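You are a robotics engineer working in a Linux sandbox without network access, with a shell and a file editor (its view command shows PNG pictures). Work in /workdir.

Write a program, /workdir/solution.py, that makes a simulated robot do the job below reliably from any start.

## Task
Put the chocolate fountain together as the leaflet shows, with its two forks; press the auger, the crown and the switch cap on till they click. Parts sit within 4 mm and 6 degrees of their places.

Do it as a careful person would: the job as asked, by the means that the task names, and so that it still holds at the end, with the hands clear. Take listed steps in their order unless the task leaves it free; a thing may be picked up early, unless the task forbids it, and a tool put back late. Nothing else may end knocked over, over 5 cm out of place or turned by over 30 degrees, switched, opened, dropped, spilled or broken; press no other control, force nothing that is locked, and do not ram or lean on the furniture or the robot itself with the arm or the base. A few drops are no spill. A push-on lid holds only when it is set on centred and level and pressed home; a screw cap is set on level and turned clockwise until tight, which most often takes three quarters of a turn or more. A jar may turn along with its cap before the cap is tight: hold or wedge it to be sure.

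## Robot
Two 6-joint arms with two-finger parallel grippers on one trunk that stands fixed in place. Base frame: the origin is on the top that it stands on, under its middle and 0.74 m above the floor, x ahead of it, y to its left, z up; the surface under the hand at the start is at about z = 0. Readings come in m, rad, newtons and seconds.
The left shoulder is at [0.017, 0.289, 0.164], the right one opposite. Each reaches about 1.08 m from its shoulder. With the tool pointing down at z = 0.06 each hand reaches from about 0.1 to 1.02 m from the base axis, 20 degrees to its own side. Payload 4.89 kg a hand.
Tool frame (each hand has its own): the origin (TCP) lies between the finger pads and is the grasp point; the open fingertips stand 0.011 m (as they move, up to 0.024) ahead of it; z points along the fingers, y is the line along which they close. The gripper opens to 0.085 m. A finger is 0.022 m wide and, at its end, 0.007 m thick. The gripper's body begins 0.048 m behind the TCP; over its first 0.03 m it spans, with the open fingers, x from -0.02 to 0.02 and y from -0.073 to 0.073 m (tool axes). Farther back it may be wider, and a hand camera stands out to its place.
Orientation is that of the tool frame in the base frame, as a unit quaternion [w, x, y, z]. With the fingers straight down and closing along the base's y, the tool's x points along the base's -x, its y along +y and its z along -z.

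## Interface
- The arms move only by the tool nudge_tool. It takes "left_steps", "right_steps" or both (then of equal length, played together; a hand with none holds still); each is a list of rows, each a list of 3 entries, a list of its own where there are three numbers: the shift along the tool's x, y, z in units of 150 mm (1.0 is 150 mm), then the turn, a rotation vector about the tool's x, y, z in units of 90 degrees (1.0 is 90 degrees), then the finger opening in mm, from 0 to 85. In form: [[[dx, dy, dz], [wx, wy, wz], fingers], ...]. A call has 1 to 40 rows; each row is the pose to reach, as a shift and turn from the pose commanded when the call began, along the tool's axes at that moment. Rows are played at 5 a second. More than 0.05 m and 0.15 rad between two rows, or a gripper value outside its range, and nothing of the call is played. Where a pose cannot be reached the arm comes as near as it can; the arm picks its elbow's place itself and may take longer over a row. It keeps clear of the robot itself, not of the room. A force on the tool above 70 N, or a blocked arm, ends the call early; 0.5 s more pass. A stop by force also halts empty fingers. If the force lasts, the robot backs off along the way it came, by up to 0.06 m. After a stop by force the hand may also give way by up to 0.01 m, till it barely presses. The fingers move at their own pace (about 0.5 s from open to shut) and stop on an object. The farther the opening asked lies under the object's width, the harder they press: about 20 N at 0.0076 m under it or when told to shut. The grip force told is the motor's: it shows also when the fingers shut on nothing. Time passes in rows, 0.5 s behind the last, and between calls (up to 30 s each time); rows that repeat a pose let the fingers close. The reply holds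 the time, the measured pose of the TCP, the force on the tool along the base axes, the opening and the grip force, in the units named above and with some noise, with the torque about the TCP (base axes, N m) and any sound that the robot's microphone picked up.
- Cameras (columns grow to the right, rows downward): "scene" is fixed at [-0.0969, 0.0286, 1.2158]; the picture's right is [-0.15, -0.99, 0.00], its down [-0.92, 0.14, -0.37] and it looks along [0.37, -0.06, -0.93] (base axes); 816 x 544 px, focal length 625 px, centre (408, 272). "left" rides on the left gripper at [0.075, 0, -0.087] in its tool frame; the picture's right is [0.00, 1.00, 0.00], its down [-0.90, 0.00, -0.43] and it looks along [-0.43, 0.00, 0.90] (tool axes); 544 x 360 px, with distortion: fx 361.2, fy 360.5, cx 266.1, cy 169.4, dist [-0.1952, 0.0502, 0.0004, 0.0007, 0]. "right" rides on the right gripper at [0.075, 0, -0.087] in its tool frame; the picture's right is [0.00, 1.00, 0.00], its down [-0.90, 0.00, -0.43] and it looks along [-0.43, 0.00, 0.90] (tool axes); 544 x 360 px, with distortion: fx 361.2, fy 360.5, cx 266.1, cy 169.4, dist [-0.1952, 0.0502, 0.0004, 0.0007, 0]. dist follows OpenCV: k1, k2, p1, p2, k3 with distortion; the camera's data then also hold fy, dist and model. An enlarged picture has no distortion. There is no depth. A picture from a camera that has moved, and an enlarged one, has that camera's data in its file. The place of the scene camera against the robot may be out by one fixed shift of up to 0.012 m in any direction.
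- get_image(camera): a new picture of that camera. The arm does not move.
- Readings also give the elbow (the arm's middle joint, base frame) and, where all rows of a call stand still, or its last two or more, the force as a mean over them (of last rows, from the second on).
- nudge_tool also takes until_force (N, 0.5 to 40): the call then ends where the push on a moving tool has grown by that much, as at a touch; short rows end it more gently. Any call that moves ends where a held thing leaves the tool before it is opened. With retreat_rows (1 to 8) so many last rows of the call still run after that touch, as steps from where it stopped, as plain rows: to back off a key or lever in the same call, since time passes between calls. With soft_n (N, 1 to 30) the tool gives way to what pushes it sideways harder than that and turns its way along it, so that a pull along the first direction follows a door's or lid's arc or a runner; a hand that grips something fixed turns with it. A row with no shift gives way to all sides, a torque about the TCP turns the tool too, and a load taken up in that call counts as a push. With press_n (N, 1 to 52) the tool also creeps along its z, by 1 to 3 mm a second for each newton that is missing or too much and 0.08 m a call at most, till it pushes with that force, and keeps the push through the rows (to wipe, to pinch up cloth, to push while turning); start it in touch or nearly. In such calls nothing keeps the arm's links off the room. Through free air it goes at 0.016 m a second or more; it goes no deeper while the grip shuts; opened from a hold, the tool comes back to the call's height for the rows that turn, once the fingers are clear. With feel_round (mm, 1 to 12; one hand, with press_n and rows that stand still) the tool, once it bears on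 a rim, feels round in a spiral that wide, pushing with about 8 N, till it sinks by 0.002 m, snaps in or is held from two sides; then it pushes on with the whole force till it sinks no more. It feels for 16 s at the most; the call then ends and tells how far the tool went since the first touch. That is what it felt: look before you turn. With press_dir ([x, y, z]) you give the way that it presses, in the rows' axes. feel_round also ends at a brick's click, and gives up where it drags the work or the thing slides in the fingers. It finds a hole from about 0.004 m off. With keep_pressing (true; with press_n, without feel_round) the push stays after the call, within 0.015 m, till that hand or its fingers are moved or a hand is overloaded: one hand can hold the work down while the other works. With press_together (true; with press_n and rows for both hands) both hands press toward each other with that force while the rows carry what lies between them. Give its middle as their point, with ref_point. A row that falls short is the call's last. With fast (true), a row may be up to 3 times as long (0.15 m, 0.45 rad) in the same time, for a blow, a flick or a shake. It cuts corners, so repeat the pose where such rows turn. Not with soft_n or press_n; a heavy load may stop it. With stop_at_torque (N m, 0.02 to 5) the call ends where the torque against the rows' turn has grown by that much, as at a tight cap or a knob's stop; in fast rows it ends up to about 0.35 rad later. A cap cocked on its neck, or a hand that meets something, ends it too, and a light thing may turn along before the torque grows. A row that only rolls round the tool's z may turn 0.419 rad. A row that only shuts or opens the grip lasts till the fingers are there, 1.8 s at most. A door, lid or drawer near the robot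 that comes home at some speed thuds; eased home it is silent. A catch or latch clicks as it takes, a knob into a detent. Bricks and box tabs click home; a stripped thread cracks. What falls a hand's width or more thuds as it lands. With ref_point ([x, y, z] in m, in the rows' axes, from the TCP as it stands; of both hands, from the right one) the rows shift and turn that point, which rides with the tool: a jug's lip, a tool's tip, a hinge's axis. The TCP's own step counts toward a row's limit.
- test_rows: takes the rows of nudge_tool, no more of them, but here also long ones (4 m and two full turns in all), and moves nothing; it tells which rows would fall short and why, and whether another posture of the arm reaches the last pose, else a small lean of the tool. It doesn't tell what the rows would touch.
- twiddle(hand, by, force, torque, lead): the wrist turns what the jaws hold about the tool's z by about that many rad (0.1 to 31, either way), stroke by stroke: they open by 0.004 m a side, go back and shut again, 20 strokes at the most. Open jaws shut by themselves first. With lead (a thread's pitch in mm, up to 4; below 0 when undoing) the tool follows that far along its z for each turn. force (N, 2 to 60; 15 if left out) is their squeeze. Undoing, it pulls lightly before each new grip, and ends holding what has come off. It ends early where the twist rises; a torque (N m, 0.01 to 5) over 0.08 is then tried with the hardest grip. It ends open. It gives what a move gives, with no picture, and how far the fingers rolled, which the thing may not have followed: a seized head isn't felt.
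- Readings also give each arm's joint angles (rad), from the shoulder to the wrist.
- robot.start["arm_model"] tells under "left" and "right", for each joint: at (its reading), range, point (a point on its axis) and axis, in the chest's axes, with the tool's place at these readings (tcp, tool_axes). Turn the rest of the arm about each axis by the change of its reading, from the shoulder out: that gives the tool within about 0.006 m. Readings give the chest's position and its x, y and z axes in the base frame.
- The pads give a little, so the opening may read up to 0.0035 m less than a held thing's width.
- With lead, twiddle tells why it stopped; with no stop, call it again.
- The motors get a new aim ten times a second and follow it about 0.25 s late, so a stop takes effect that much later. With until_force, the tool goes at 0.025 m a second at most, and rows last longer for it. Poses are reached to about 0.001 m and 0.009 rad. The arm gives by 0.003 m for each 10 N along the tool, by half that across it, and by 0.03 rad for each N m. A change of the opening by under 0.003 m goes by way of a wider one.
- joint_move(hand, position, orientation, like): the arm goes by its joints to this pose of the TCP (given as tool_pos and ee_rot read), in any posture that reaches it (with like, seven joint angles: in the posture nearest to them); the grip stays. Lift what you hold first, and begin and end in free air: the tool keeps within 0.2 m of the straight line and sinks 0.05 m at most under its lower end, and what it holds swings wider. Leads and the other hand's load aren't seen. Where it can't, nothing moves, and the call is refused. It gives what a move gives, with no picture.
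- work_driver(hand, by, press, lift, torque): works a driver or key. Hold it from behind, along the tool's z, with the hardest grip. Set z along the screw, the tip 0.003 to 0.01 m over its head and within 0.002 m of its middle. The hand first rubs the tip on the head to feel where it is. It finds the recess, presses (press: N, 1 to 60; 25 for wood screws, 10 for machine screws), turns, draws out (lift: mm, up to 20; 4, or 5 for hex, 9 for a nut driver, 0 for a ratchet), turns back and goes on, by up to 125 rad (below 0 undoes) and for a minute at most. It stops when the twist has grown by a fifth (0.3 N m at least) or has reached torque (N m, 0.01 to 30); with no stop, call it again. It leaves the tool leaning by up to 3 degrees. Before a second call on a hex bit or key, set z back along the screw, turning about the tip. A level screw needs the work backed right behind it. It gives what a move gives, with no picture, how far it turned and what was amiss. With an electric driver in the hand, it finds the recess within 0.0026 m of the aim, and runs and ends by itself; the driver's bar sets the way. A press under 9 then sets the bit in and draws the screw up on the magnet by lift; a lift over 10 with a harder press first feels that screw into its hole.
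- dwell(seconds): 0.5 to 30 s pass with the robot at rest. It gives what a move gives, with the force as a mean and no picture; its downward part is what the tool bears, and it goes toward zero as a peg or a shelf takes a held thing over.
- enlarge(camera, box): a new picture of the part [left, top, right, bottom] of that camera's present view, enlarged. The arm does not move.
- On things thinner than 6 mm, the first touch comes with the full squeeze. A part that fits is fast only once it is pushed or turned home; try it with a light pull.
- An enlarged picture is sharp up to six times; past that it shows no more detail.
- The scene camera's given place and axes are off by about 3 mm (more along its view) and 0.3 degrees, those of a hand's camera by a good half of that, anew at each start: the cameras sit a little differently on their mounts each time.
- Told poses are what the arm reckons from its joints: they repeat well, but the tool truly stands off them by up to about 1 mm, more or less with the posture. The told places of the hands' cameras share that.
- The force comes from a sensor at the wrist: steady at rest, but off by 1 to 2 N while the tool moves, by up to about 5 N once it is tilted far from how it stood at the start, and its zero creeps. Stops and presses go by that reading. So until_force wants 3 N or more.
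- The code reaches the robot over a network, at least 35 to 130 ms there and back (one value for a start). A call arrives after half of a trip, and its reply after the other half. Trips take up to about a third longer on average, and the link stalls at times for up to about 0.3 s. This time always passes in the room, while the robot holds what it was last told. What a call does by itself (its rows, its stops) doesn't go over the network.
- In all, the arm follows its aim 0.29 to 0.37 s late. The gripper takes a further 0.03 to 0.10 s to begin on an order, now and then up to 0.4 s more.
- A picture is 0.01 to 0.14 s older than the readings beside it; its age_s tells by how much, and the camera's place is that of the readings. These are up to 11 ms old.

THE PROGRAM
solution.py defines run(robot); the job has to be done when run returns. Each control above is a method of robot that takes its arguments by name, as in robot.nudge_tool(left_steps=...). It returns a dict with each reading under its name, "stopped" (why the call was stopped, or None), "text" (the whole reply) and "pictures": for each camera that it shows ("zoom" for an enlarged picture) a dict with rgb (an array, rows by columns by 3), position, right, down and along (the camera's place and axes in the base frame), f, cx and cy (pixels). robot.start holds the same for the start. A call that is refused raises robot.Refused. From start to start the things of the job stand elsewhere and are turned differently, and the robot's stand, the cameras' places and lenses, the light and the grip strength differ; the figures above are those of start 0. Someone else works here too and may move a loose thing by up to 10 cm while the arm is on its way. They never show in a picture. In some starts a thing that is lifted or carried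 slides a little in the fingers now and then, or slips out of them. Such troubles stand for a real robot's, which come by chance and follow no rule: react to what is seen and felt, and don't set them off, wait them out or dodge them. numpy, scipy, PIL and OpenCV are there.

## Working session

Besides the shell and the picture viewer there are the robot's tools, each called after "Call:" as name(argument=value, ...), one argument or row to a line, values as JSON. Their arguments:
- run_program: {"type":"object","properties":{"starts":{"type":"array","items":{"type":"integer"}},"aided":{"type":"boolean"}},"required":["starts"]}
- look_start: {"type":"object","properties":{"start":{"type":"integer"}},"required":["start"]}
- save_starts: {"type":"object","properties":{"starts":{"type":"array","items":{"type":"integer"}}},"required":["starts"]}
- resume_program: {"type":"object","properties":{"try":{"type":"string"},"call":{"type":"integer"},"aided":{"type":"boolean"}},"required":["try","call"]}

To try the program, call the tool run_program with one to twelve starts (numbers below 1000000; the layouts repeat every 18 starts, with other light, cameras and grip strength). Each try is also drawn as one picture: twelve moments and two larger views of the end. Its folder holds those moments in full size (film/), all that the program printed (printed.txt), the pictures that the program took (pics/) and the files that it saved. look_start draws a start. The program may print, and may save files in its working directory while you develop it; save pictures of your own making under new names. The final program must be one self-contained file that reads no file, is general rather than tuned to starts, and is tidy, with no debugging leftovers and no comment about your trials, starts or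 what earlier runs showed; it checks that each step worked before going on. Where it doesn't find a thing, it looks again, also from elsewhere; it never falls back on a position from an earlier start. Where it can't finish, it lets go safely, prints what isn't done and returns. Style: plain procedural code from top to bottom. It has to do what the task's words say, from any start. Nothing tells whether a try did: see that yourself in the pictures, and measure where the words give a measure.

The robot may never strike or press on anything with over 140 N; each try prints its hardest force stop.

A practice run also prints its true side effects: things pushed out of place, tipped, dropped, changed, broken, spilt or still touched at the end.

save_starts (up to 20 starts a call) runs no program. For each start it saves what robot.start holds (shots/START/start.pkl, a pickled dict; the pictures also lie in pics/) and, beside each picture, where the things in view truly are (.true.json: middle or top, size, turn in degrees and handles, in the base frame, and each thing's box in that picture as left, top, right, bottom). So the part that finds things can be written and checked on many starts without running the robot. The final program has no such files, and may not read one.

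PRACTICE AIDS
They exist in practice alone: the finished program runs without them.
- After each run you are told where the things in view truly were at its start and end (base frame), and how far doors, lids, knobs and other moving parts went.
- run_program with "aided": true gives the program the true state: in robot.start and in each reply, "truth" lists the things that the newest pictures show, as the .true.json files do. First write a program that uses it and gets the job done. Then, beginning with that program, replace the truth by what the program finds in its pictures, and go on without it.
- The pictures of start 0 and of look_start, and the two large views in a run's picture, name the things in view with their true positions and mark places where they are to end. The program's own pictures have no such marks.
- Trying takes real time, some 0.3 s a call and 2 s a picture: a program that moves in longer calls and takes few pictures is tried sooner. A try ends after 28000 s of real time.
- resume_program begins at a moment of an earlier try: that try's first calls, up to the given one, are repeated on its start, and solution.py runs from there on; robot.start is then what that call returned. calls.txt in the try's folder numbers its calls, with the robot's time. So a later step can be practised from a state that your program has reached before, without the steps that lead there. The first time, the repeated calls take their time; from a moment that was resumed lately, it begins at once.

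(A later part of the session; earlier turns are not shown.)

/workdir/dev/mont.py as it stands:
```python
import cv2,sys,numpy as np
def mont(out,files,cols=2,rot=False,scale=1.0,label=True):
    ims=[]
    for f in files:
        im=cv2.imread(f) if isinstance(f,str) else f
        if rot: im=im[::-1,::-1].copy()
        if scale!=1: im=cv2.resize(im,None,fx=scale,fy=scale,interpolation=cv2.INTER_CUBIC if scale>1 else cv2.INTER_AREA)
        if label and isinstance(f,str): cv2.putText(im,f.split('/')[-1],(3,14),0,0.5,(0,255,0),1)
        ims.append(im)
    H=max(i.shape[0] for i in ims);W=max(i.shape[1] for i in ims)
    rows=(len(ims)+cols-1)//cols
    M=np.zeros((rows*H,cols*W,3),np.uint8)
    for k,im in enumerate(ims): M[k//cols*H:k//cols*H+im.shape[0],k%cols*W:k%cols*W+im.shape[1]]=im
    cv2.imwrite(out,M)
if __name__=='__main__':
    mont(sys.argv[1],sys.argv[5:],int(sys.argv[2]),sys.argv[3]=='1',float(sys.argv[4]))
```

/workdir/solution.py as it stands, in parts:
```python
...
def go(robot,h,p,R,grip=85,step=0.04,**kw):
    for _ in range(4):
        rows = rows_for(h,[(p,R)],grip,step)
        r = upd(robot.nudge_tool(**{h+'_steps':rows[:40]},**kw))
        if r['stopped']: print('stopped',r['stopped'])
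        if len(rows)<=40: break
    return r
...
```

```bash
mkdir -p /workdir/src; cd /workdir/src; cat > 10_shapes.py <<'E'
"""Puts the chocolate fountain together in the leaflet's order.

The hand cameras find every part by fitting its known outline to the edges in
the pictures.  A collision model of the arms and of what was found picks the
hand, the grasp and the way.  Each part is looked at again before it is taken,
while it is held and after it is let go.
"""
from functools import lru_cache

import cv2
import numpy as np
from scipy.spatial.transform import Rotation

MM = 0.001
UP = np.array([0.0, 0.0, 1.0])
EYE = np.eye(3)
RANDOM = np.random.default_rng(1)


# ---------------------------------------------------------------------------
# Shapes
# ---------------------------------------------------------------------------

def profile(*corners):
    """Cross-section of a round thing: corners as (radius mm, height mm, how well that rim shows)."""
    return np.array(corners, float) * [MM, MM, 1.0]


def tier_profile(skirt, collar, bore):
    shoulder = collar + 0.6 * (skirt - collar)
    return profile((skirt - 3, 0, 0.3), (skirt, 0.3, 1), (skirt - 0.16 * (skirt - collar), 6.8, 0), (shoulder, 12.6, 0),
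                   (collar + 0.3 * (skirt - collar), 16.3, 0), (collar, 18.3, 0.4), (collar, 32, 0.6),
                   (bore, 32, 1), (bore, 13, 1), (collar + 2, 13, 0), (shoulder - 1, 10, 0))


def box(low, high):
    """A convex body is a list of planes (normal, offset)."""
    return np.c_[np.r_[EYE, -EYE], np.r_[high, -np.array(low)]]


PROFILES = {
    "cap": profile((0, 17, 0), (11, 16.3, 0), (13, 14.7, 1), (13, 0, 1), (3.4, 0, 0.4), (3.4, 10, 0), (0, 10, 0)),
    "basin": profile((12.35, 0, 0.5), (62, 0, 0), (71, 7, 0.3), (80, 34, 1), (76, 34, 0.7), (68, 7, 0), (62, 4, 0),
                     (25, 4, 0), (25, 28.5, 0.7), (22.6, 28, 0.5), (22.6, 4, 0), (12.35, 4, 1)),
    "auger": profile((0, 125, 0), (4, 125, 0.7), (4, 102, 0), (11.2, 99, 0.4), (11.2, 15, 0), (11, 13, 0.4),
                     (11, 0, 1), (4.4, 0, 0.3), (4.4, 11, 0), (0, 11, 0)),
    "tower": profile((12.3, 0, 0.5), (22, 0, 0.5), (22, 42, 1), (19.5, 42, 0), (19.5, 71, 1), (17, 71, 0),
                     (17, 100, 1), (14.5, 100, 0), (14.5, 130, 1.5), (12.3, 130, 2)),
    "large tier": tier_profile(57.5, 24.1, 20.1),
    "middle tier": tier_profile(47.5, 21.7, 17.6),
    "small tier": tier_profile(37.5, 19.2, 15.1),
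    "crown": profile((15.1, 0, 0.5), (18.7, 0, 0.4), (18.7, 11, 0.4), (25, 23, 1), (21.9, 23, 0.5), (15.9, 11, 0.5),
                     (6, 11, 1.5), (6, 8, 0.3), (15.1, 8, 0)),
    "fork": profile((0, 120, 0), (4.5, 120, 0), (6, 118, 1), (6, 78, 0), (4.3, 60, 0), (4.3, 50, 0), (1.5, 48, 0),
                    (1.5, 22, 0), (4, 20, 0), (4, 0, 0), (0, 0, 0)),
    "holder": profile((0, 0, 0), (12.7, 0, 1), (12.7, 50, 1), (7, 50, 1), (5.5, 48, 0), (5.5, 1, 0), (0, 1, 0)),
    "motor": profile((0, 13, 0), (62, 13, 0), (63.3, 45, 0.15), (52, 58, 0.15), (11.8, 58, 2), (11.8, 68.2, 2),
                     (10.3, 70, 0), (4, 70, 1), (4, 80, 2), (3, 81, 0), (0, 81, 0)),
    "switch": profile((0, 13, 0), (16, 13.7, 2), (3, 13.8, 0), (3, 23, 1), (2, 24, 0), (0, 24, 0)),
    "sleeve": profile((5.5, 13, 0), (9.5, 13, 0), (9.5, 53, 0), (10.5, 53, 1), (10.5, 63, 1.5), (7.8, 63, 1),
                      (5.5, 60, 1)),
    "mast": profile((0, 0, 0), (52, 0, 0), (52, 95, 0), (0, 95, 0)),
}
SWITCH_AT = np.array([0.0, 0.105, 0.0])
SLEEVE_AT = {"green fork": np.array([-0.024, -0.1075, 0.0]), "yellow fork": np.array([0.024, -0.1075, 0.0])}
NOWHERE = np.zeros(3)

# The round pieces of each thing, with their offsets in its frame.
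PIECES = {name: [(name, NOWHERE)] for name in PROFILES}
PIECES["base"] = [("motor", NOWHERE), ("switch", SWITCH_AT)] + [("sleeve", at) for at in SLEEVE_AT.values()]
for colour in ("green", "yellow"):
    PIECES[colour + " fork"] = PIECES["fork"]
    PIECES[colour + " holder"] = PIECES["holder"]

BOARD_HALF = np.array([0.16, 0.37])
BOARD_TOP = 0.015
LEAFLET_HALF, LEAFLET_DEPTH, LEAFLET_HEIGHT = 0.21, 0.148, 0.263
BODIES = {
    "table": [np.array([[0, 0, 1, 0.0]])],
    "back wall": [np.array([[-1, 0, 0, 0.0]])],
    "side wall": [np.array([[0, -1, 0, 0.0]])],
    "board": [box([*-BOARD_HALF, -0.1], [*BOARD_HALF, BOARD_TOP])],
    "base": [box([-0.07, -0.132, -0.01], [0.07, 0.132, 0.013])],
    "leaflet": [np.r_[box([0, -LEAFLET_HALF, -0.1], [0.2, LEAFLET_HALF, LEAFLET_HEIGHT + 0.003]),
                      [[-0.871, 0, 0.491, 0.003]]]],
    "mast": [box([-0.12, -0.032, 0.085], [0.072, 0.032, 0.12]),
             np.array([[0.974, 0, 0.226, 0.046], [-0.974, 0, -0.226, -0.004], [0, 1, 0, 0.021], [0, -1, 0, 0.021],
                       [0, 0, -1, -0.1]])],
}


def height(name):
    return PROFILES[PIECES[name][0][0]][:, 1].max()


def radius(name):
    return PROFILES[PIECES[name][0][0]][:, 0].max()


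def unit(vectors):
    return vectors / np.maximum(np.linalg.norm(vectors, axis=-1, keepdims=True), 1e-12)


def turn(vector):
    return Rotation.from_rotvec(vector).as_matrix()


def yawed(degrees):
    return turn(np.multiply.outer(np.radians(degrees), UP))


def frame_along(axis):
    """The least turn that brings the vertical onto an axis."""
    pivot = np.cross(UP, axis) + [1e-9, 0, 0]
    return turn(unit(pivot) * np.arccos(np.clip(axis[..., 2:], -1, 1)))


def degrees_between(one, other):
    return np.degrees(np.arccos(np.clip(np.sum(one * other, -1), -1, 1)))


def compose(outer, inner):
    """Poses are (place, rotation matrix); the outer one may be a batch."""
    return outer[0] + outer[1] @ inner[0], outer[1] @ inner[1]


def invert(pose):
    return -pose[1].T @ pose[0], pose[1].T


def middle(name, pose):
    return pose[0] + pose[1][..., 2] * height(name) / 2


E
cat > 20_robot.py <<'E'
# ---------------------------------------------------------------------------
# The robot's body and its clearances
# ---------------------------------------------------------------------------

SIDE = {"left": -1.0, "right": 1.0}
OTHER = {"left": "right", "right": "left"}
UPPER_ARM, FOREARM, WRIST_OFFSET, WRIST_LENGTH, TOOL_LENGTH = 0.425, 0.392, 0.134, 0.1, 0.242
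JOINT_LOW = np.array([-2.85, -1.55, 0.25, -1.05, 0.35, -2.95])
JOINT_HIGH = np.array([2.85, 1.85, 2.78, 4.65, 2.8, 2.95])
TOOL_DOWN = np.diag([-1.0, 1.0, -1.0])
CAMERA_AT = np.array([0.075, 0.0, -0.087])
CAMERA_AXES = np.array([[0, 1, 0], [-0.9024, 0, -0.4308], [-0.4308, 0, 0.9024]])
WIDE_OPEN = 0.085

ARM_FOOT = {}   # hand: where its first two joint axes meet
NOW = {}        # the latest readings
WORLD = {}      # name: pose of everything that stands somewhere
HELD = {}       # hand: (name, pose in the tool's frame)
ASKED = {}      # hand: the finger opening last asked for


def arm_frames(hand, joints):
    """The arm's plane, its joints' places and the tool's pose, for rows of joint angles."""
    joints = np.atleast_2d(joints)
    yaw = SIDE[hand] * joints[:, 0]
    ahead = np.stack([np.cos(yaw), np.sin(yaw), 0 * yaw], -1)
    across = np.cross(UP, ahead)
    angles = np.cumsum(np.c_[joints[:, 1:3], np.pi / 2 - joints[:, 3]], axis=1).T[..., None]
    upper, fore, link = np.sin(angles) * ahead + np.cos(angles) * UP
    inward = SIDE[hand] * across
    elbow = ARM_FOOT[hand] + UPPER_ARM * upper
    wrist = elbow + FOREARM * fore
    z = np.cos(joints[:, 4:5]) * inward + np.sin(joints[:, 4:5]) * np.cross(across, link)
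    x = -link * np.cos(joints[:, 5:6]) - SIDE[hand] * np.cross(z, link) * np.sin(joints[:, 5:6])
    place = wrist + WRIST_OFFSET * inward + WRIST_LENGTH * link + TOOL_LENGTH * z
    return inward, elbow, wrist, link, (place, np.stack([x, np.cross(z, x), z], -1))


def tool_poses(hand, joints):
    return arm_frames(hand, joints)[-1]


def solve_joints(hand, poses):
    """Joint angles with the elbow up; NaN where a pose is out of reach."""
    side, axes = SIDE[hand], np.reshape(poses[1], (-1, 3, 3))
    x, z = axes[..., 0], axes[..., 2]
    wrist = np.atleast_2d(poses[0]) - TOOL_LENGTH * z - ARM_FOOT[hand]
    with np.errstate(invalid="ignore"):
        yaw = np.arctan2(wrist[:, 1], wrist[:, 0]) - np.arcsin(side * WRIST_OFFSET / np.hypot(*wrist[:, :2].T))
        ahead = np.stack([np.cos(yaw), np.sin(yaw), 0 * yaw], -1)
        across = np.cross(UP, ahead)
        link = unit(np.cross(z, across))
        wrist = wrist - WRIST_LENGTH * link
        out, up = np.sum(wrist * ahead, -1), wrist[:, 2]
        elbow = np.arccos((out ** 2 + up ** 2 - UPPER_ARM ** 2 - FOREARM ** 2) / (2 * UPPER_ARM * FOREARM))
        shoulder = np.arctan2(out, up) - np.arctan2(FOREARM * np.sin(elbow), UPPER_ARM + FOREARM * np.cos(elbow))
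        pitch = shoulder + elbow - np.arctan2(-link[:, 2], np.sum(link * ahead, -1))
        swing = np.arccos(side * np.sum(z * across, -1))
        roll = np.arctan2(-side * np.sum(x * np.cross(z, link), -1), -np.sum(x * link, -1))
        joints = np.stack([side * yaw, shoulder, elbow, pitch, swing, roll], -1)
        joints[~np.all((joints > JOINT_LOW) & (joints < JOINT_HIGH), axis=1)] = np.nan
    return joints


def joints_now(hand):
    return np.delete(NOW[hand + "_joint angles"], 2)


def tool_now(hand):
    return np.array(NOW[hand + "_tool_pos"]), Rotation.from_quat(np.roll(NOW[hand + "_ee_rot"], -1)).as_matrix()


def tip_reach(opening):
    """How far the fingertips stand ahead of the TCP."""
    return np.sqrt(0.0575 ** 2 - (opening / 2 - 0.0057) ** 2) - 0.0331


def finger_balls(opening):
    """The finger on the tool's +y side, as balls (x, y, z, radius) in mm."""
    face, tip = opening / 2 / MM, tip_reach(opening) / MM
    joint, pivot = np.array([face + 7.5, tip - 44.5]), np.array([13.2, -77.5])
    swing = 0.57 - np.arcsin((joint[0] - pivot[0]) / 57.5)
    crank = np.array([30.6, -83.5]) + 30 * np.array([np.cos(swing), np.sin(swing)])
    balls = [(x, face + 3.75, tip - 3.75 - 6 * k, 3.75) for x in (-7.3, 0, 7.3) for k in range(6)]
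    balls += [(x, face + y, tip, 0) for x in (-11, -5.5, 0, 5.5, 11) for y in (0, 7.5)]
    balls += [(x, face, tip - z, 0) for x in (-11, 11) for z in (6, 12, 18)]
    balls += [(x, face + 9.5, tip - 10 - 8 * k, 4.7) for x in (-6, 6) for k in range(4)]
    balls += [(x, *at, 6) for x in (-13.5, -4.5, 4.5, 13.5) for at in np.linspace(joint, pivot, 7)]
    balls += [(x, *at, 8.5) for x in (-10, 0, 10) for at in np.linspace(joint + [15, -5], crank, 5)]
    return np.array(balls) * MM


@lru_cache(None)
def hand_balls(opening):
    balls = [(x, y, z, r) for x in (-7, 7) for y, z, r in ((-14, -59, 12), (0, -58, 12), (14, -59, 12),
                                                         (-26, -75, 14), (26, -75, 14))]
    balls += [(27 * np.cos(a), 27 * np.sin(a), -102, 11) for a in np.arange(8) * np.pi / 4]
    balls += [(0, 0, -128, 39), (0, 0, -160, 41), (0, 0, -195, 41), (-40, 0, -88, 20), (-40, 0, -104, 20),
              (77, 0, -92, 21), (52, 0, -105, 12)]
    finger = finger_balls(opening)
    return np.r_[finger, finger * [1, -1, 1, 1], np.array(balls) * MM]


@lru_cache(None)
def part_balls(name):
    """Points on the outside of a part, in its own frame."""
    corners = PROFILES[PIECES[name][0][0]][:, :2]
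    points = []
    for start, end in zip(corners, np.roll(corners, -1, 0)):
        for r, z in np.linspace(start, end, 1 + int(np.linalg.norm(end - start) / 0.02), endpoint=False):
            if r >= 0.6 * corners[:, 0].max() or z in (0, corners[:, 1].max()):
                angles = np.linspace(0, 2 * np.pi, 6 + int(r / 0.003), endpoint=False)
                points += [(r * np.cos(a), r * np.sin(a), z, 0) for a in angles]
    return np.array(points)


def placed(balls, poses):
    """Balls carried to each of a batch of poses."""
    centres = np.reshape(poses[0], (-1, 1, 3)) + balls[:, :3] @ np.reshape(poses[1], (-1, 3, 3)).transpose(0, 2, 1)
    return np.concatenate([centres, np.broadcast_to(balls[:, 3:], (*centres.shape[:2], 1))], -1)


def arm_balls(hand, joints):
    """The links, from the foot (balls 0-2) by the shoulder (3-13) and the elbow (14-23) to the wrist."""
    inward, elbow, wrist, link, (_, axes) = arm_frames(hand, joints)
    foot = ARM_FOOT[hand] + 0 * elbow
    knuckle = wrist + WRIST_OFFSET * inward
    balls = [(foot - drop * UP, size) for drop, size in ((0.14, 0.077), (0.07, 0.064), (0, 0.064))]
    balls += [(foot + offset * inward, 0.062) for offset in (0.07, 0.12, 0.155)]
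    balls += [(foot + share * (elbow - foot) + 0.138 * inward, 0.052) for share in np.linspace(0.11, 0.89, 8)]
    balls += [(elbow + offset * inward, 0.062) for offset in (0.15, 0.08, 0.015)]
    balls += [(elbow + share * (wrist - elbow) + 0.007 * inward, 0.043) for share in np.linspace(0.15, 0.88, 7)]
    balls += [(wrist + offset * inward, 0.045) for offset in (-0.01, 0.06, WRIST_OFFSET)]
    balls += [(knuckle + offset * link, 0.045) for offset in (-0.025, 0.05, WRIST_LENGTH)]
    balls += [(knuckle + WRIST_LENGTH * link - 0.025 * axes[..., 2], 0.045)]
    return np.stack([np.c_[centre, np.full(len(centre), size)] for centre, size in balls], 1)


def hull_balls(hand, joints, load=None):
    """A few large balls round the hand and its load, for keeping off the robot itself."""
    balls = np.array([(0, 0, -190, 42), (0, 0, -150, 42), (0, 0, -110, 52), (77, 0, -92, 23), (-40, 0, -95, 25),
                      (0, 50, -72, 28), (0, -50, -72, 28), (0, 50, -38, 26), (0, -50, -38, 26), (0, 0, -60, 30),
                      (0, 42, 0, 20), (0, -42, 0, 20), (0, 0, 5, 25)]) * MM
    if load:
        balls = np.r_[balls, placed(part_balls(load[0])[::3], load[1])[0]]
    return placed(balls, tool_poses(hand, joints))


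def ball_gap(one, other):
    gaps = np.linalg.norm(one[:, :, None, :3] - other[:, None, :, :3], axis=-1)
    return (gaps - one[:, :, None, 3] - other[:, None, :, 3]).min((1, 2))


@lru_cache(None)
def distance_table(piece):
    """Signed distance to a profile, over radius and height, in cells of a quarter millimetre."""
    corners = PROFILES[piece][:, :2]
    cells = (np.r_[corners, corners[:1]] + [0, 0.02]) / 0.00025
    inside = np.zeros(tuple(int(size) + 80 for size in cells.max(0)[::-1]), np.uint8)
    cv2.fillPoly(inside, [np.round(cells).astype(np.int32)], 1)
    outward, inward = (cv2.distanceTransform(mask, cv2.DIST_L2, cv2.DIST_MASK_PRECISE) for mask in (1 - inside, inside))
    return (outward - inward) * 0.00025


def distance_to(name, pose, points):
    local = (points - pose[0]) @ pose[1]
    nearest = np.full(points.shape[:-1], 9.0)
    for planes in BODIES.get(name, ()):
        nearest = np.minimum(nearest, (local @ planes[:, :3].T - planes[:, 3]).max(-1))
    for piece, offset in PIECES.get(name, ()):
        table = distance_table(piece)
        out = np.hypot(local[..., 0] - offset[0], local[..., 1] - offset[1]) / 0.00025
        up = (local[..., 2] + 0.02) / 0.00025
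        column, row = np.minimum(out, table.shape[1] - 1), np.clip(up, 0, table.shape[0] - 1)
        beyond = np.hypot(out - column, up - row) * 0.00025
        nearest = np.minimum(nearest, table[(row + 0.5).astype(int), (column + 0.5).astype(int)] + 0.9 * beyond)
    return nearest


def gap_to(things, balls, enough=0.05):
    """The least gap between each set of balls and the things, up to what is enough."""
    gaps = np.full(len(balls), enough)
    centres = balls[..., :3].mean(1)
    reach = (np.linalg.norm(balls[..., :3] - centres[:, None], axis=-1) + balls[..., 3]).max(1)
    for name, pose in things.items():
        near = np.flatnonzero(distance_to(name, pose, centres) - reach < gaps)
        gap = distance_to(name, pose, balls[near, :, :3]) - balls[near, :, 3]
        gaps[near] = np.minimum(gaps[near], gap.min(1))
    return gaps


def world_without(*names):
    return {name: pose for name, pose in WORLD.items() if name not in names}


def gap_between_arms(hand, joints, other_joints, load=None):
    other = OTHER[hand]
    return ball_gap(np.concatenate([arm_balls(hand, joints), hull_balls(hand, joints, load)], 1),
                    np.concatenate([arm_balls(other, other_joints), hull_balls(other, other_joints, HELD.get(other))], 1))


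def arm_gap(hand, joints, load=None):
    """How far the arm's links stay from the room, and its hand from its own links and the mast."""
    links, hull = arm_balls(hand, joints), hull_balls(hand, joints, load)
    own = np.minimum(ball_gap(hull, links[:, :22]), ball_gap(links[:, 24:], links[:, :14]))
    own = np.minimum(own, ball_gap(hull, arm_balls(OTHER[hand], joints_now(OTHER[hand]))[:, :3]))
    return np.minimum(np.minimum(own, gap_to({"mast": WORLD["mast"]}, hull)), gap_to(WORLD, links[:, 3:]))


def free_gap(hand, joints):
    """The least gap of the whole arm, with its load, to everything else."""
    load = HELD.get(hand)
    balls = hand_balls(round(ASKED[hand], 3))
    if load:
        balls = np.r_[hand_balls(round(NOW[hand + "_opening"], 3)), placed(part_balls(load[0]), load[1])[0]]
    gaps = np.minimum(gap_to(WORLD, placed(balls, tool_poses(hand, joints))), arm_gap(hand, joints, load) - 0.005)
    return np.minimum(gaps, gap_between_arms(hand, joints, joints_now(OTHER[hand]), load) - 0.015)


E
cat > 30_motion.py <<'E'
# ---------------------------------------------------------------------------
# Moving
# ---------------------------------------------------------------------------

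TRAVEL_GAP = 0.02


def rows_to(hand, poses):
    place, axes = tool_now(hand)
    shifts = (poses[0] - place) @ axes / 0.15
    turns = Rotation.from_matrix(axes.T @ poses[1]).as_rotvec() / (np.pi / 2)
    return [[shift.tolist(), spin.tolist(), ASKED[hand] / MM] for shift, spin in zip(shifts, turns)]


def play(robot, hand, poses, **options):
    """Moves through the poses; tells why it was stopped, if it was."""
    heard = ""
    for first in range(0, len(poses[0]), 40):
        rows = rows_to(hand, (poses[0][first:first + 40], poses[1][first:first + 40]))
        NOW.update(robot.nudge_tool(**{hand + "_steps": rows}, **options))
        heard += NOW["text"]
        if NOW["stopped"]:
            break
    NOW["text"] = heard
    return NOW["stopped"]


def line(start, end, step):
    """Poses from one to the other, without the first."""
    spin = Rotation.from_matrix(end[1] @ start[1].T).as_rotvec()
    count = int(np.ceil(max(np.linalg.norm(end[0] - start[0]), 0.3 * np.linalg.norm(spin), 1e-6) / step))
    shares = np.arange(1, count + 1)[:, None] / count
    return start[0] + shares * (end[0] - start[0]), turn(shares * spin) @ start[1]


def joined(*paths):
    return np.concatenate([path[0] for path in paths]), np.concatenate([path[1] for path in paths])


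def picked(poses, index):
    return poses[0][index], poses[1][index]


def slide(robot, hand, goal, step=0.015, **options):
    path = line(tool_now(hand), goal, step)
    return play(robot, hand, joined(path, picked(path, [-1])), **options)


def settle(robot, hand, goal):
    """Goes to a near pose and takes out what is left of the error."""
    for _ in range(3):
        stopped = slide(robot, hand, goal)
        place, axes = tool_now(hand)
        if stopped or (np.linalg.norm(place - goal[0]) < 0.3 * MM and np.abs(axes - goal[1]).max() < 0.003):
            break
    return stopped


def set_fingers(robot, hand, opening):
    ASKED[hand] = float(np.clip(opening, 0, WIDE_OPEN))
    NOW.update(robot.nudge_tool(**{hand + "_steps": [[[0, 0, 0], [0, 0, 0], ASKED[hand] / MM]] * 3}))


def joint_line(hand, corners):
    """Joint angles along straight legs between corners, about a centimetre of the hand apart."""
    legs = [corners[0][None]]
    for start, end in zip(corners, corners[1:]):
        count = 1 + int(np.abs(end - start) @ [60, 60, 45, 25, 25, 12])
        legs.append(np.linspace(start, end, count + 1)[1:])
    return np.concatenate(legs)


def raised(hand, joints, rise):
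    place, axes = tool_poses(hand, joints)
    return solve_joints(hand, (place + rise * UP, axes))[0]


def ways(hand, start, goal):
    """Lists of corners worth trying, the low and short ones first."""
    yield [start, goal]
    low, high = tool_poses(hand, [start, goal])[0][:, 2]
    for level in np.arange(min(low, high) + 0.03, 0.5, 0.035):
        over_start, over_goal = raised(hand, start, max(level - low, 0)), raised(hand, goal, max(level - high, 0))
        yield [start, over_start, over_goal, goal]
    for spread in np.linspace(0.15, 0.6, 60):
        over_start, over_goal = (raised(hand, end, RANDOM.uniform(0, 0.15)) for end in (start, goal))
        between = (over_start + over_goal) / 2 + RANDOM.normal(0, spread, 6) * [0.6, 0.6, 0.6, 0.8, 0.8, 1]
        yield [start, over_start, np.clip(between, JOINT_LOW, JOINT_HIGH), over_goal, goal]


def find_way(hand, goal):
    """A clear way; close to its ends it may be as tight as they are."""
    start = joints_now(hand)
    end_gaps = free_gap(hand, np.array([start, goal])) - 0.002
    for corners in ways(hand, start, goal):
        if not np.all(np.isfinite(corners)):
            continue
        way = joint_line(hand, corners)
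        places = tool_poses(hand, way)[0]
        from_ends = np.linalg.norm(places[:, None] - places[[0, -1]], axis=-1)
        wanted = np.minimum((end_gaps + 0.15 * from_ends).min(1), TRAVEL_GAP)
        if all(np.all(free_gap(hand, way[part]) >= wanted[part]) for part in (slice(3, None, 6), slice(None))):
            yield way


def paced(hand, way, step):
    """Rows along a way, gathering speed at its start and easing off at its end."""
    places, axes = tool_poses(hand, way)
    spins = Rotation.from_matrix(axes[1:] @ axes[:-1].transpose(0, 2, 1)).magnitude()
    length = np.r_[0, np.cumsum(np.maximum(np.linalg.norm(np.diff(places, axis=0), axis=1), 0.32 * spins) + 1e-6)]
    count = int(length[-1] / step) + 3
    speeds = np.minimum(1, 0.4 * np.minimum(np.arange(1, count + 1), np.arange(count, 0, -1)))
    marks = np.r_[np.cumsum(speeds) / speeds.sum(), 1] * length[-1]
    return tool_poses(hand, np.stack([np.interp(marks, length, angles) for angles in way.T], -1))


def reachable(robot, hand, poses):
    """Asks the robot whether it would follow these poses."""
    some = np.unique(np.linspace(0, len(poses[0]) - 1, 40).round().astype(int))
    try:
        return "fall short" not in robot.test_rows(**{hand + "_steps": rows_to(hand, picked(poses, some))})["text"]
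    except robot.Refused:
        return False


def parking_places(hand):
    """Folded postures, turned to various sides."""
    places = np.array([[SIDE[hand] * np.radians(yaw), shoulder, elbow, shoulder + elbow, np.pi / 2, 0]
                       for shoulder, elbow in ((-0.55, 1.75), (-0.8, 1.6), (-0.35, 1.0))
                       for yaw in -SIDE[hand] * np.array([0, 20, 45, 75, -20, -45])])
    return places[arm_gap(hand, places, HELD.get(hand)) > 0.03]


def best_parking(hand, postures, load=None):
    """Where the other arm leaves room for these postures (None if it can stay), and how much."""
    staying = gap_between_arms(hand, postures, joints_now(OTHER[hand]), load).min()
    if staying > 0.07:
        return None, staying
    places = parking_places(OTHER[hand])
    gaps = np.array([gap_between_arms(hand, postures, place, load).min() for place in places])
    best = np.argmax(np.minimum(gaps, 0.15) - 0.001 * np.arange(len(gaps)))
    return (places[best], gaps[best]) if gaps[best] > staying + 0.01 else (None, staying)


def make_way(robot, hand, postures, load=None):
    place, _ = best_parking(hand, postures, load)
    if place is not None and not follow(robot, OTHER[hand], place):
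        follow(robot, hand, parking_places(hand)[0])
        follow(robot, OTHER[hand], place)


def follow(robot, hand, goal, then=None):
    """Takes a clear way to these joint angles, provided that the poses `then` can be reached from there."""
    for _, way in zip(range(3), find_way(hand, goal)):
        poses = paced(hand, way, 0.03 if hand in HELD else 0.042)
        if reachable(robot, hand, poses if then is None else joined(poses, then)):
            stopped = play(robot, hand, poses)
            return not stopped and np.linalg.norm(tool_now(hand)[0] - poses[0][-1]) < 0.005
    return False


def travel(robot, hand, goal, then=None):
    """Moves the other arm aside if need be, and goes to these joint angles."""
    make_way(robot, hand, joint_line(hand, [joints_now(hand), goal])[::-4], HELD.get(hand))
    return follow(robot, hand, goal, then)


E
cat > ../dev/e4.py <<'E'
import pickle
def aimed(eye, target, heading):
    along = unit(np.array(target, float) - eye)
    right = unit(np.cross(along, yawed(heading)[:, 0]))
    right = -right
    axes = np.array([right, np.cross(along, right), along]).T @ CAMERA_AXES
    return eye - axes @ CAMERA_AT, axes
def run(robot):
    NOW.update(robot.start)
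    for h in SIDE:
        ARM_FOOT[h]=np.array(robot.start['arm_model'][h]['point'][0])+[0,0,0.164]; ASKED[h]=0.085
    WORLD.update({'table':(0.2*UP,EYE),'mast':(NOWHERE,EYE),'back wall':(np.array([0.69,0,0]),EYE),'side wall':(np.array([0,0.54,0]),EYE)})
    WORLD['table']=(0.0*UP,EYE)
    for hand in ('left','right'):
        s=-SIDE[hand]
        for eye,t,hd in (((0.36,0.08,0.54),(0.50,0.08,0),0),((0.36,0.34,0.54),(0.50,0.42,0),0),((0.30,0.28,0.54),(0.22,0.36,0),-20),((0.24,0.08,0.54),(0.14,0.12,0),-30)):
            pose=aimed(np.array(eye)*[1,s,1],np.array(t)*[1,s,1],hd*s)
            q=solve_joints(hand,pose)[0]
            ok=np.isfinite(q).all() and travel(robot,hand,q)
            if not ok: print(hand,eye,'failed',q,NOW['stopped'])
            robot.get_image(camera=hand)
E
cd ..; cat src/[123]0*.py dev/e4.py > solution.py
python3 - <<'E'
exec(open('solution.py').read())
import time
np.set_printoptions(precision=3,suppress=True,linewidth=150)
st=pickle.load(open('shots/6/start.pkl','rb'))
class R:
    start=st
    Refused=ValueError
    def test_rows(s,**k): return {'text':''}
    def get_image(s,camera): print('img',camera,tool_now(camera)[0],joints_now(camera),free_gap(camera,joints_now(camera)))
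    def nudge_tool(s,**k):
        h='left' if 'left_steps' in k else 'right'; rows=k[h+'_steps']; p,A=tool_now(h)
        p=p+A@rows[-1][0]*0.15; A=A@turn(np.array(rows[-1][1])*np.pi/2)
        print(h,len(rows),p)
        return {h+'_tool_pos':p,h+'_ee_rot':np.roll(Rotation.from_matrix(A).as_quat(),1),h+'_joint angles':np.insert(solve_joints(h,(p,A))[0],2,0),'stopped':None,'text':''}
t=time.time();run(R());print(time.time()-t)
print(aimed(np.array([0,0,1.]),[0.4774,0,0],0)[1])
E
```

```text
left 6 [0.417 0.08  0.44 ]
img left [0.417 0.08  0.44 ] [0.444 0.082 1.211 1.119 1.489 0.437] [0.045]
left 10 [0.417 0.355 0.441]
img left [0.417 0.355 0.441] [-0.085 -0.19   1.468  1.095  1.731 -0.056] [0.035]
left 8 [0.312 0.286 0.426]
img left [0.312 0.286 0.426] [ 0.164 -0.129  1.461  0.717  1.751 -0.099] [0.045]
left 9 [0.245 0.073 0.425]
img left [0.245 0.073 0.425] [0.662 0.095 1.24  0.702 1.465 0.095] [0.045]
left 10 [0.303 0.286 0.426]
right 13 [ 0.417 -0.08   0.44 ]
img right [ 0.417 -0.08   0.44 ] [0.444 0.082 1.211 1.119 1.489 0.437] [0.045]
right 10 [ 0.417 -0.355  0.441]
img right [ 0.417 -0.355  0.441] [-0.085 -0.19   1.468  1.095  1.731 -0.056] [0.045]
right 8 [ 0.312 -0.286  0.426]
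img right [ 0.312 -0.286  0.426] [ 0.164 -0.129  1.461  0.717  1.751 -0.099] [0.045]
right 9 [ 0.245 -0.073  0.425]
img right [ 0.245 -0.073  0.425] [0.662 0.095 1.24  0.702 1.465 0.095] [0.045]
0.22769641876220703
[[-1.  0.  0.]
 [ 0.  1.  0.]
 [-0.  0. -1.]]
```

Call:
run_program(
  starts=[0,4,5,6,9,10],
)

```text
start 0: the program ran to its end; ended at 27 s after 26 calls; force stops 0; side effects: none; picture: runs/006_start0/film.png
truly, at the start (base frame, m): fountain basin middle [0.246, 0.383, 0.032], turned 72.0 degrees; fountain tower middle [0.451, 0.316, 0.08], turned -111.0 degrees; large tier middle [0.138, -0.181, 0.03], turned -101.0 degrees; middle tier middle [0.419, 0.172, 0.031], turned -87.0 degrees; small tier middle [0.304, -0.35, 0.026], turned 58.0 degrees; dipping fork middle [0.329, -0.23, 0.075], turned -90.0 degrees; dipping fork middle [0.379, -0.29, 0.075], turned -90.0 degrees; auger middle [0.418, -0.205, 0.078], turned -90.0 degrees; fountain crown middle [0.15, 0.016, 0.027], turned -169.0 degrees; switch cap middle [0.307, -0.176, 0.024], turned -10.0 degrees; fountain leaflet middle [0.597, 0.048, 0.133], turned -89.0 degrees; fountain base middle [0.283, 0.04, 0.056], turned -90.0 degrees; walnut board middle [0.303, 0.04, 0.033], turned -90.0 degrees
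truly, at the end (base frame, m): fountain basin middle [0.246, 0.383, 0.032], turned 72.0 degrees; fountain tower middle [0.451, 0.316, 0.08], turned -111.0 degrees; large tier middle [0.138, -0.181, 0.03], turned -101.0 degrees; middle tier middle [0.419, 0.172, 0.031], turned -87.0 degrees; small tier middle [0.304, -0.35, 0.026], turned 58.0 degrees; dipping fork middle [0.329, -0.23, 0.075], turned -90.0 degrees; dipping fork middle [0.379, -0.29, 0.075], turned -90.0 degrees; auger middle [0.418, -0.205, 0.078], turned -90.0 degrees; fountain crown middle [0.15, 0.016, 0.027], turned -169.0 degrees; switch cap middle [0.307, -0.176, 0.024], turned -10.0 degrees; fountain base middle [0.283, 0.04, 0.056], turned -90.0 degrees; walnut board middle [0.303, 0.04, 0.033], turned -90.0 degrees

start 4: the program ran to its end; ended at 24 s after 26 calls; force stops 0; side effects: none; picture: runs/006_start4/film.png
truly, at the start (base frame, m): fountain basin middle [0.246, 0.367, 0.032], turned 164.0 degrees; fountain tower middle [0.443, 0.581, 0.02], turned 175.0 degrees; large tier middle [0.273, -0.207, 0.031], turned 46.0 degrees; middle tier middle [0.451, 0.26, 0.031], turned -90.0 degrees; small tier middle [0.556, -0.187, 0.016], turned 100.0 degrees; dipping fork middle [0.379, -0.18, 0.075], turned -90.0 degrees; dipping fork middle [0.429, -0.24, 0.075], turned -90.0 degrees; auger middle [0.468, -0.155, 0.078], turned -90.0 degrees; fountain crown middle [0.482, 0.086, 0.027], turned 63.0 degrees; switch cap middle [0.203, 0.067, 0.024], turned 83.0 degrees; fountain leaflet middle [0.637, 0.088, 0.133], turned -89.0 degrees; fountain base middle [0.333, 0.09, 0.056], turned -90.0 degrees; walnut board middle [0.353, 0.09, 0.033], turned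 -90.0 degrees
truly, at the end (base frame, m): fountain basin middle [0.246, 0.367, 0.032], turned 164.0 degrees; fountain tower middle [0.443, 0.581, 0.02], turned 175.0 degrees; large tier middle [0.273, -0.207, 0.031], turned 46.0 degrees; middle tier middle [0.451, 0.26, 0.031], turned -90.0 degrees; small tier middle [0.556, -0.187, 0.016], turned 100.0 degrees; auger middle [0.468, -0.155, 0.078], turned -90.0 degrees; fountain crown middle [0.482, 0.086, 0.027], turned 63.0 degrees; switch cap middle [0.203, 0.067, 0.024], turned 83.0 degrees; fountain base middle [0.333, 0.09, 0.056], turned -90.0 degrees

start 5: the program ran to its end; ended at 25 s after 26 calls; force stops 0; side effects: none; picture: runs/006_start5/film.png
truly, at the start (base frame, m): fountain basin middle [0.25, 0.357, 0.032], turned -120.0 degrees; fountain tower middle [-0.002, 0.176, 0.02], turned -91.0 degrees; large tier middle [0.123, 0.051, 0.027], turned -102.0 degrees; middle tier middle [0.502, 0.327, 0.024], turned -87.0 degrees; small tier middle [0.268, -0.298, 0.031], turned -90.0 degrees; dipping fork middle [0.329, -0.23, 0.075], turned -90.0 degrees; dipping fork middle [0.379, -0.29, 0.075], turned -90.0 degrees; auger middle [0.418, -0.205, 0.078], turned -90.0 degrees; fountain crown middle [0.443, -0.009, 0.027], turned 142.0 degrees; switch cap middle [0.414, 0.144, 0.024], turned 113.0 degrees; fountain leaflet middle [0.597, 0.023, 0.133], turned -91.0 degrees; fountain base middle [0.283, 0.04, 0.056], turned -90.0 degrees
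truly, at the end (base frame, m): fountain basin middle [0.25, 0.357, 0.032], turned -120.0 degrees; fountain tower middle [-0.002, 0.176, 0.02], turned -91.0 degrees; large tier middle [0.123, 0.051, 0.027], turned -102.0 degrees; middle tier middle [0.502, 0.327, 0.024], turned -87.0 degrees; small tier middle [0.268, -0.298, 0.031], turned -90.0 degrees; dipping fork middle [0.329, -0.23, 0.075], turned -90.0 degrees; dipping fork middle [0.379, -0.29, 0.075], turned -90.0 degrees; auger middle [0.418, -0.205, 0.078], turned -90.0 degrees; fountain crown middle [0.443, -0.009, 0.027], turned 142.0 degrees; switch cap middle [0.414, 0.144, 0.024], turned 113.0 degrees; fountain base middle [0.283, 0.04, 0.056], turned -90.0 degrees; walnut board middle [0.303, 0.04, 0.033], turned -90.0 degrees

start 6: the program ran to its end; ended at 24 s after 26 calls; force stops 0; side effects: none; picture: runs/006_start6/film.png
truly, at the start (base frame, m): fountain basin middle [0.213, 0.242, 0.032], turned -43.0 degrees; fountain tower middle [0.641, 0.209, 0.02], turned 82.0 degrees; large tier middle [0.22, -0.349, 0.031], turned -29.0 degrees; middle tier middle [0.162, -0.027, 0.025], turned 25.0 degrees; small tier middle [0.488, -0.115, 0.031], turned 178.0 degrees; dipping fork middle [0.379, -0.33, 0.075], turned -90.0 degrees; dipping fork middle [0.429, -0.39, 0.075], turned -90.0 degrees; auger middle [0.468, -0.305, 0.078], turned -90.0 degrees; fountain crown middle [0.55, -0.331, 0.012], turned 100.0 degrees; switch cap middle [0.221, -0.168, 0.024], turned 23.0 degrees; fountain base middle [0.333, -0.06, 0.056], turned -90.0 degrees; walnut board middle [0.353, -0.06, 0.033], turned -90.0 degrees; fountain leaflet middle [0.645, -0.07, 0.133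], turned -90.0 degrees
truly, at the end (base frame, m): fountain basin middle [0.213, 0.242, 0.032], turned -43.0 degrees; fountain tower middle [0.641, 0.209, 0.02], turned 82.0 degrees; large tier middle [0.22, -0.349, 0.031], turned -29.0 degrees; middle tier middle [0.162, -0.027, 0.025], turned 25.0 degrees; small tier middle [0.488, -0.115, 0.031], turned 178.0 degrees; dipping fork middle [0.379, -0.33, 0.075], turned -90.0 degrees; dipping fork middle [0.429, -0.39, 0.075], turned -90.0 degrees; auger middle [0.468, -0.305, 0.078], turned -90.0 degrees; fountain crown middle [0.55, -0.331, 0.012], turned 100.0 degrees; switch cap middle [0.221, -0.168, 0.024], turned 23.0 degrees; fountain base middle [0.333, -0.06, 0.056], turned -90.0 degrees; walnut board middle [0.353, -0.06, 0.033], turned -90.0 degrees

start 9: the program ran to its end; ended at 25 s after 26 calls; force stops 0; side effects: none; picture: runs/006_start9/film.png
truly, at the start (base frame, m): fountain basin middle [0.212, 0.272, 0.032], turned 179.0 degrees; fountain tower middle [0.419, 0.366, 0.08], turned -18.0 degrees; large tier middle [0.331, -0.35, 0.027], turned 81.0 degrees; middle tier middle [0.482, 0.237, 0.031], turned -91.0 degrees; small tier middle [0.471, -0.056, 0.031], turned -30.0 degrees; dipping fork middle [0.379, -0.23, 0.075], turned -90.0 degrees; dipping fork middle [0.429, -0.29, 0.075], turned -90.0 degrees; auger middle [0.468, -0.205, 0.078], turned -90.0 degrees; fountain crown middle [0.168, -0.015, 0.021], turned 84.0 degrees; switch cap middle [0.354, -0.133, 0.024], turned 97.0 degrees; fountain leaflet middle [0.649, 0.059, 0.133], turned -90.0 degrees; fountain base middle [0.333, 0.04, 0.056], turned -90.0 degrees; walnut board middle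 [0.353, 0.04, 0.033], turned -90.0 degrees
truly, at the end (base frame, m): fountain basin middle [0.212, 0.272, 0.032], turned 179.0 degrees; fountain tower middle [0.419, 0.366, 0.08], turned -18.0 degrees; large tier middle [0.331, -0.35, 0.027], turned 81.0 degrees; middle tier middle [0.482, 0.237, 0.031], turned -91.0 degrees; small tier middle [0.471, -0.056, 0.031], turned -30.0 degrees; dipping fork middle [0.379, -0.23, 0.075], turned -90.0 degrees; dipping fork middle [0.429, -0.29, 0.075], turned -90.0 degrees; auger middle [0.468, -0.205, 0.078], turned -90.0 degrees; fountain crown middle [0.168, -0.015, 0.021], turned 84.0 degrees; switch cap middle [0.354, -0.133, 0.024], turned 97.0 degrees; fountain base middle [0.333, 0.04, 0.056], turned -90.0 degrees; walnut board middle [0.353, 0.04, 0.033], turned -90.0 degrees

start 10: the program ran to its end; ended at 25 s after 26 calls; force stops 0; side effects: none; picture: runs/006_start10/film.png
truly, at the start (base frame, m): fountain tower middle [0.648, 0.316, 0.02], turned 92.0 degrees; large tier middle [0.236, -0.203, 0.031], turned -34.0 degrees; middle tier middle [0.451, 0.21, 0.031], turned -90.0 degrees; small tier middle [0.503, -0.292, 0.031], turned 106.0 degrees; dipping fork middle [0.379, -0.23, 0.075], turned -90.0 degrees; dipping fork middle [0.429, -0.29, 0.075], turned -90.0 degrees; auger middle [0.468, -0.205, 0.078], turned -90.0 degrees; fountain crown middle [0.468, -0.02, 0.027], turned -90.0 degrees; switch cap middle [0.233, 0.055, 0.024], turned -62.0 degrees; fountain leaflet middle [0.64, 0.024, 0.133], turned -88.0 degrees; fountain base middle [0.333, 0.04, 0.056], turned -90.0 degrees; walnut board middle [0.353, 0.04, 0.033], turned -90.0 degrees
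truly, at the end (base frame, m): fountain basin middle [0.331, 0.386, 0.032], turned -126.0 degrees; fountain tower middle [0.648, 0.316, 0.02], turned 92.0 degrees; large tier middle [0.236, -0.203, 0.031], turned -34.0 degrees; middle tier middle [0.451, 0.21, 0.031], turned -90.0 degrees; small tier middle [0.503, -0.292, 0.031], turned 106.0 degrees; dipping fork middle [0.379, -0.23, 0.075], turned -90.0 degrees; dipping fork middle [0.429, -0.29, 0.075], turned -90.0 degrees; auger middle [0.468, -0.205, 0.078], turned -90.0 degrees; fountain crown middle [0.468, -0.02, 0.027], turned -90.0 degrees; switch cap middle [0.233, 0.055, 0.024], turned -62.0 degrees; fountain base middle [0.333, 0.04, 0.056], turned -90.0 degrees; walnut board middle [0.353, 0.04, 0.033], turned -90.0 degrees
```

```bash
cd /workdir; ls -d --full-time -l runs/*; python3 dev/mont.py tmp/a.png 3 1 1 $(ls runs/*_start5/pics/*t.png | tail -8)
```

```text
drwxr-xr-x 3 agent agent 4096 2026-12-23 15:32:35.444539225 +0000 runs/002_start2
drwxr-xr-x 4 agent agent 4096 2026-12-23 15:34:09.300540581 +0000 runs/003_start2
drwxr-xr-x 4 agent agent 4096 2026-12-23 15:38:10.732550764 +0000 runs/004_start1
drwxr-xr-x 4 agent agent 4096 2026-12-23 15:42:31.016561743 +0000 runs/005_start1
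drwxr-xr-x 4 agent agent 4096 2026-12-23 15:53:58.788590752 +0000 runs/006_start0
drwxr-xr-x 4 agent agent 4096 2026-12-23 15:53:36.540589813 +0000 runs/006_start10
drwxr-xr-x 4 agent agent 4096 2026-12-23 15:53:35.968589789 +0000 runs/006_start4
drwxr-xr-x 4 agent agent 4096 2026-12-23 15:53:57.360590691 +0000 runs/006_start5
drwxr-xr-x 4 agent agent 4096 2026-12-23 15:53:34.756589738 +0000 runs/006_start6
drwxr-xr-x 4 agent agent 4096 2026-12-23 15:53:35.768589781 +0000 runs/006_start9
```

View /workdir/tmp/a.png

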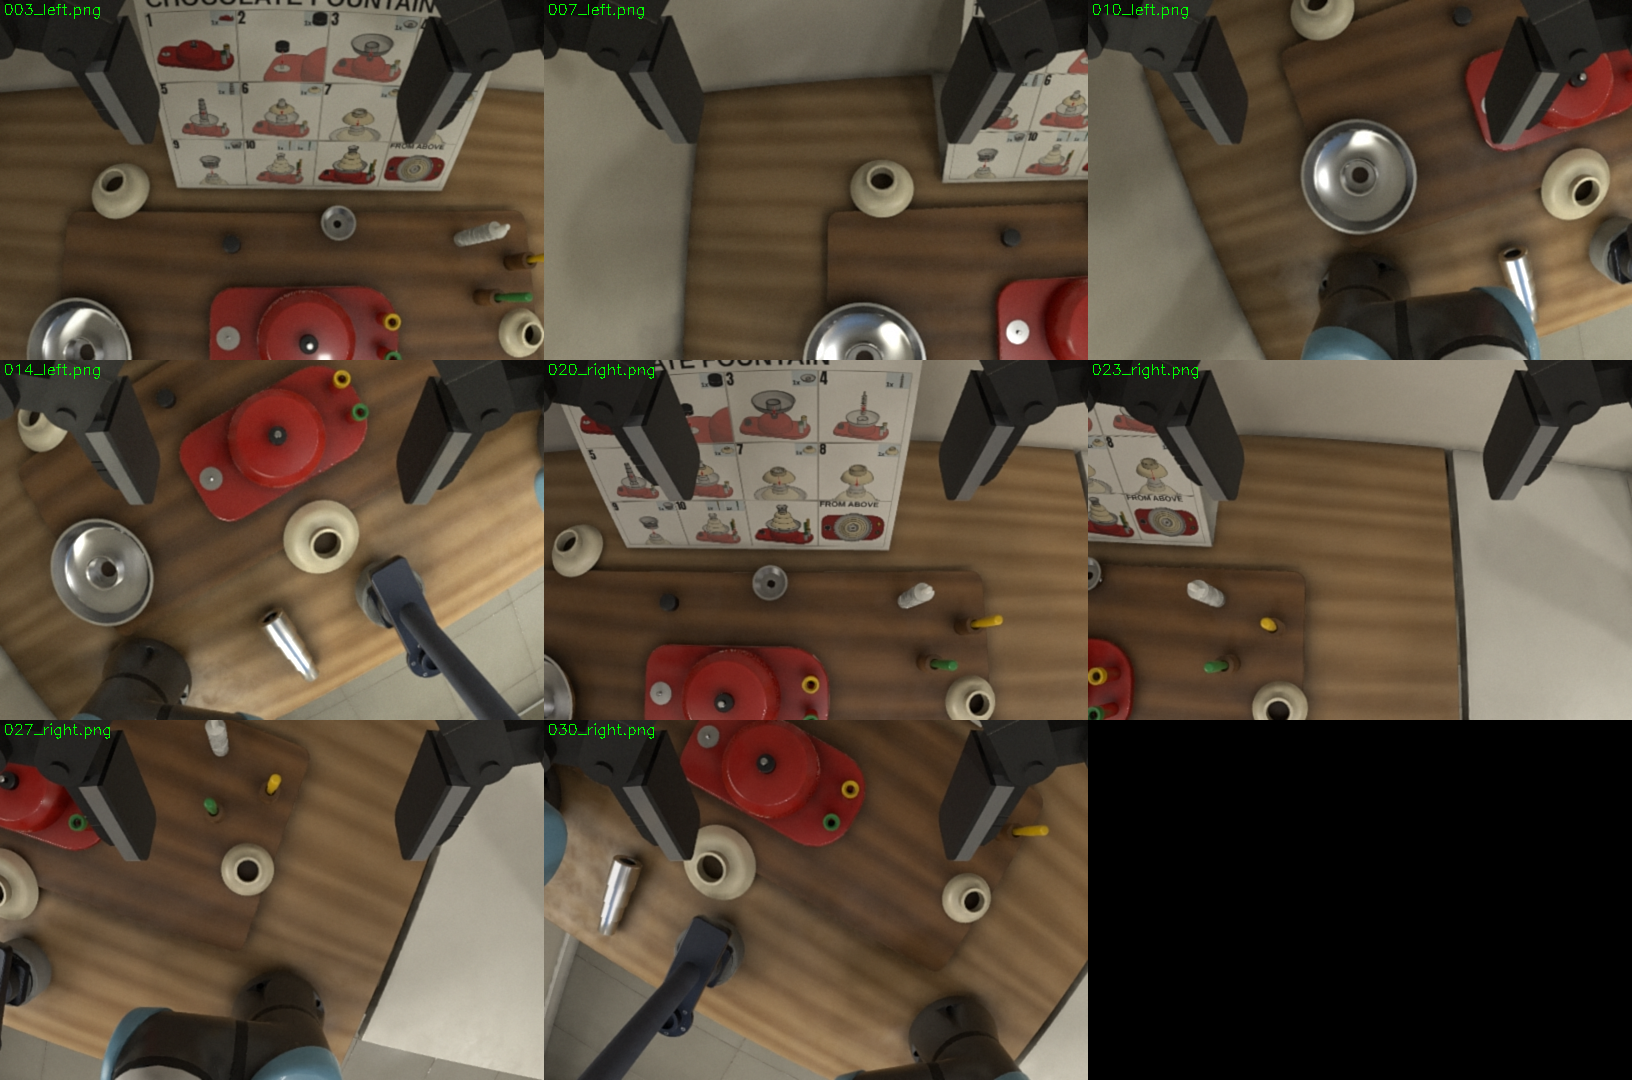

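```bash
cd /workdir; python3 - <<'E'
import cv2,glob,numpy as np,sys
sys.path.insert(0,'dev');from mont import mont
out=[]
for s,ks in ((0,(3,6)),(4,(0,4)),(6,(7,4)),(9,(3,4)),(10,(1,7))):
    fs=sorted(glob.glob(f'runs/006_start{s}/pics/*t.png'))[2:]
    L=[np.log(cv2.GaussianBlur(cv2.imread(f).astype(np.float32),(0,0),0.7)+10) for f in fs]
    for k in ks:
        l=L[k]; A=np.concatenate([x[:200:4,::4].reshape(-1,3) for x in L[k//4*4:k//4*4+4]])
        rb=A[:,2]-A[:,0]; gm=A[:,1]-(A[:,2]+A[:,0])/2
        w=(rb>0.35)&(gm>-0.2)
        print(s,k,'wood rb',np.percentile(rb[w],[10,50,90]).round(2),'gm',np.percentile(gm[w],[10,50,90]).round(2),'L',np.percentile(A[w,1],[10,50,90]).round(2))
        r=l[...,2]-l[...,0]-np.median(rb[w])
        out+=[cv2.imread(fs[k]),cv2.applyColorMap(np.clip((r+0.8)*255/1.2,0,255).astype(np.uint8),cv2.COLORMAP_TURBO)]
mont('tmp/a.png',out,4,True,0.75)
E
```

```text
0 3 wood rb [0.47 0.58 0.7 ] gm [-0.02  0.03  0.06] L [3.97 4.29 4.72]
0 6 wood rb [0.46 0.59 0.7 ] gm [-0.01  0.02  0.05] L [4.06 4.52 4.78]
4 0 wood rb [0.39 0.5  0.61] gm [0.   0.03 0.06] L [4.36 4.61 4.94]
4 4 wood rb [0.38 0.47 0.59] gm [0.01 0.04 0.07] L [4.27 4.72 4.92]
6 7 wood rb [0.49 0.61 0.7 ] gm [-0.01  0.03  0.05] L [4.13 4.46 4.81]
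6 4 wood rb [0.49 0.61 0.7 ] gm [-0.01  0.03  0.05] L [4.13 4.46 4.81]
9 3 wood rb [0.44 0.53 0.62] gm [0.   0.04 0.07] L [4.03 4.34 4.77]
9 4 wood rb [0.47 0.56 0.65] gm [0.   0.04 0.06] L [4.02 4.55 4.82]
10 1 wood rb [0.44 0.53 0.63] gm [-0.    0.03  0.05] L [3.76 4.03 4.5 ]
10 7 wood rb [0.41 0.48 0.59] gm [-0.01  0.03  0.04] L [4.21 4.66 4.89]
```

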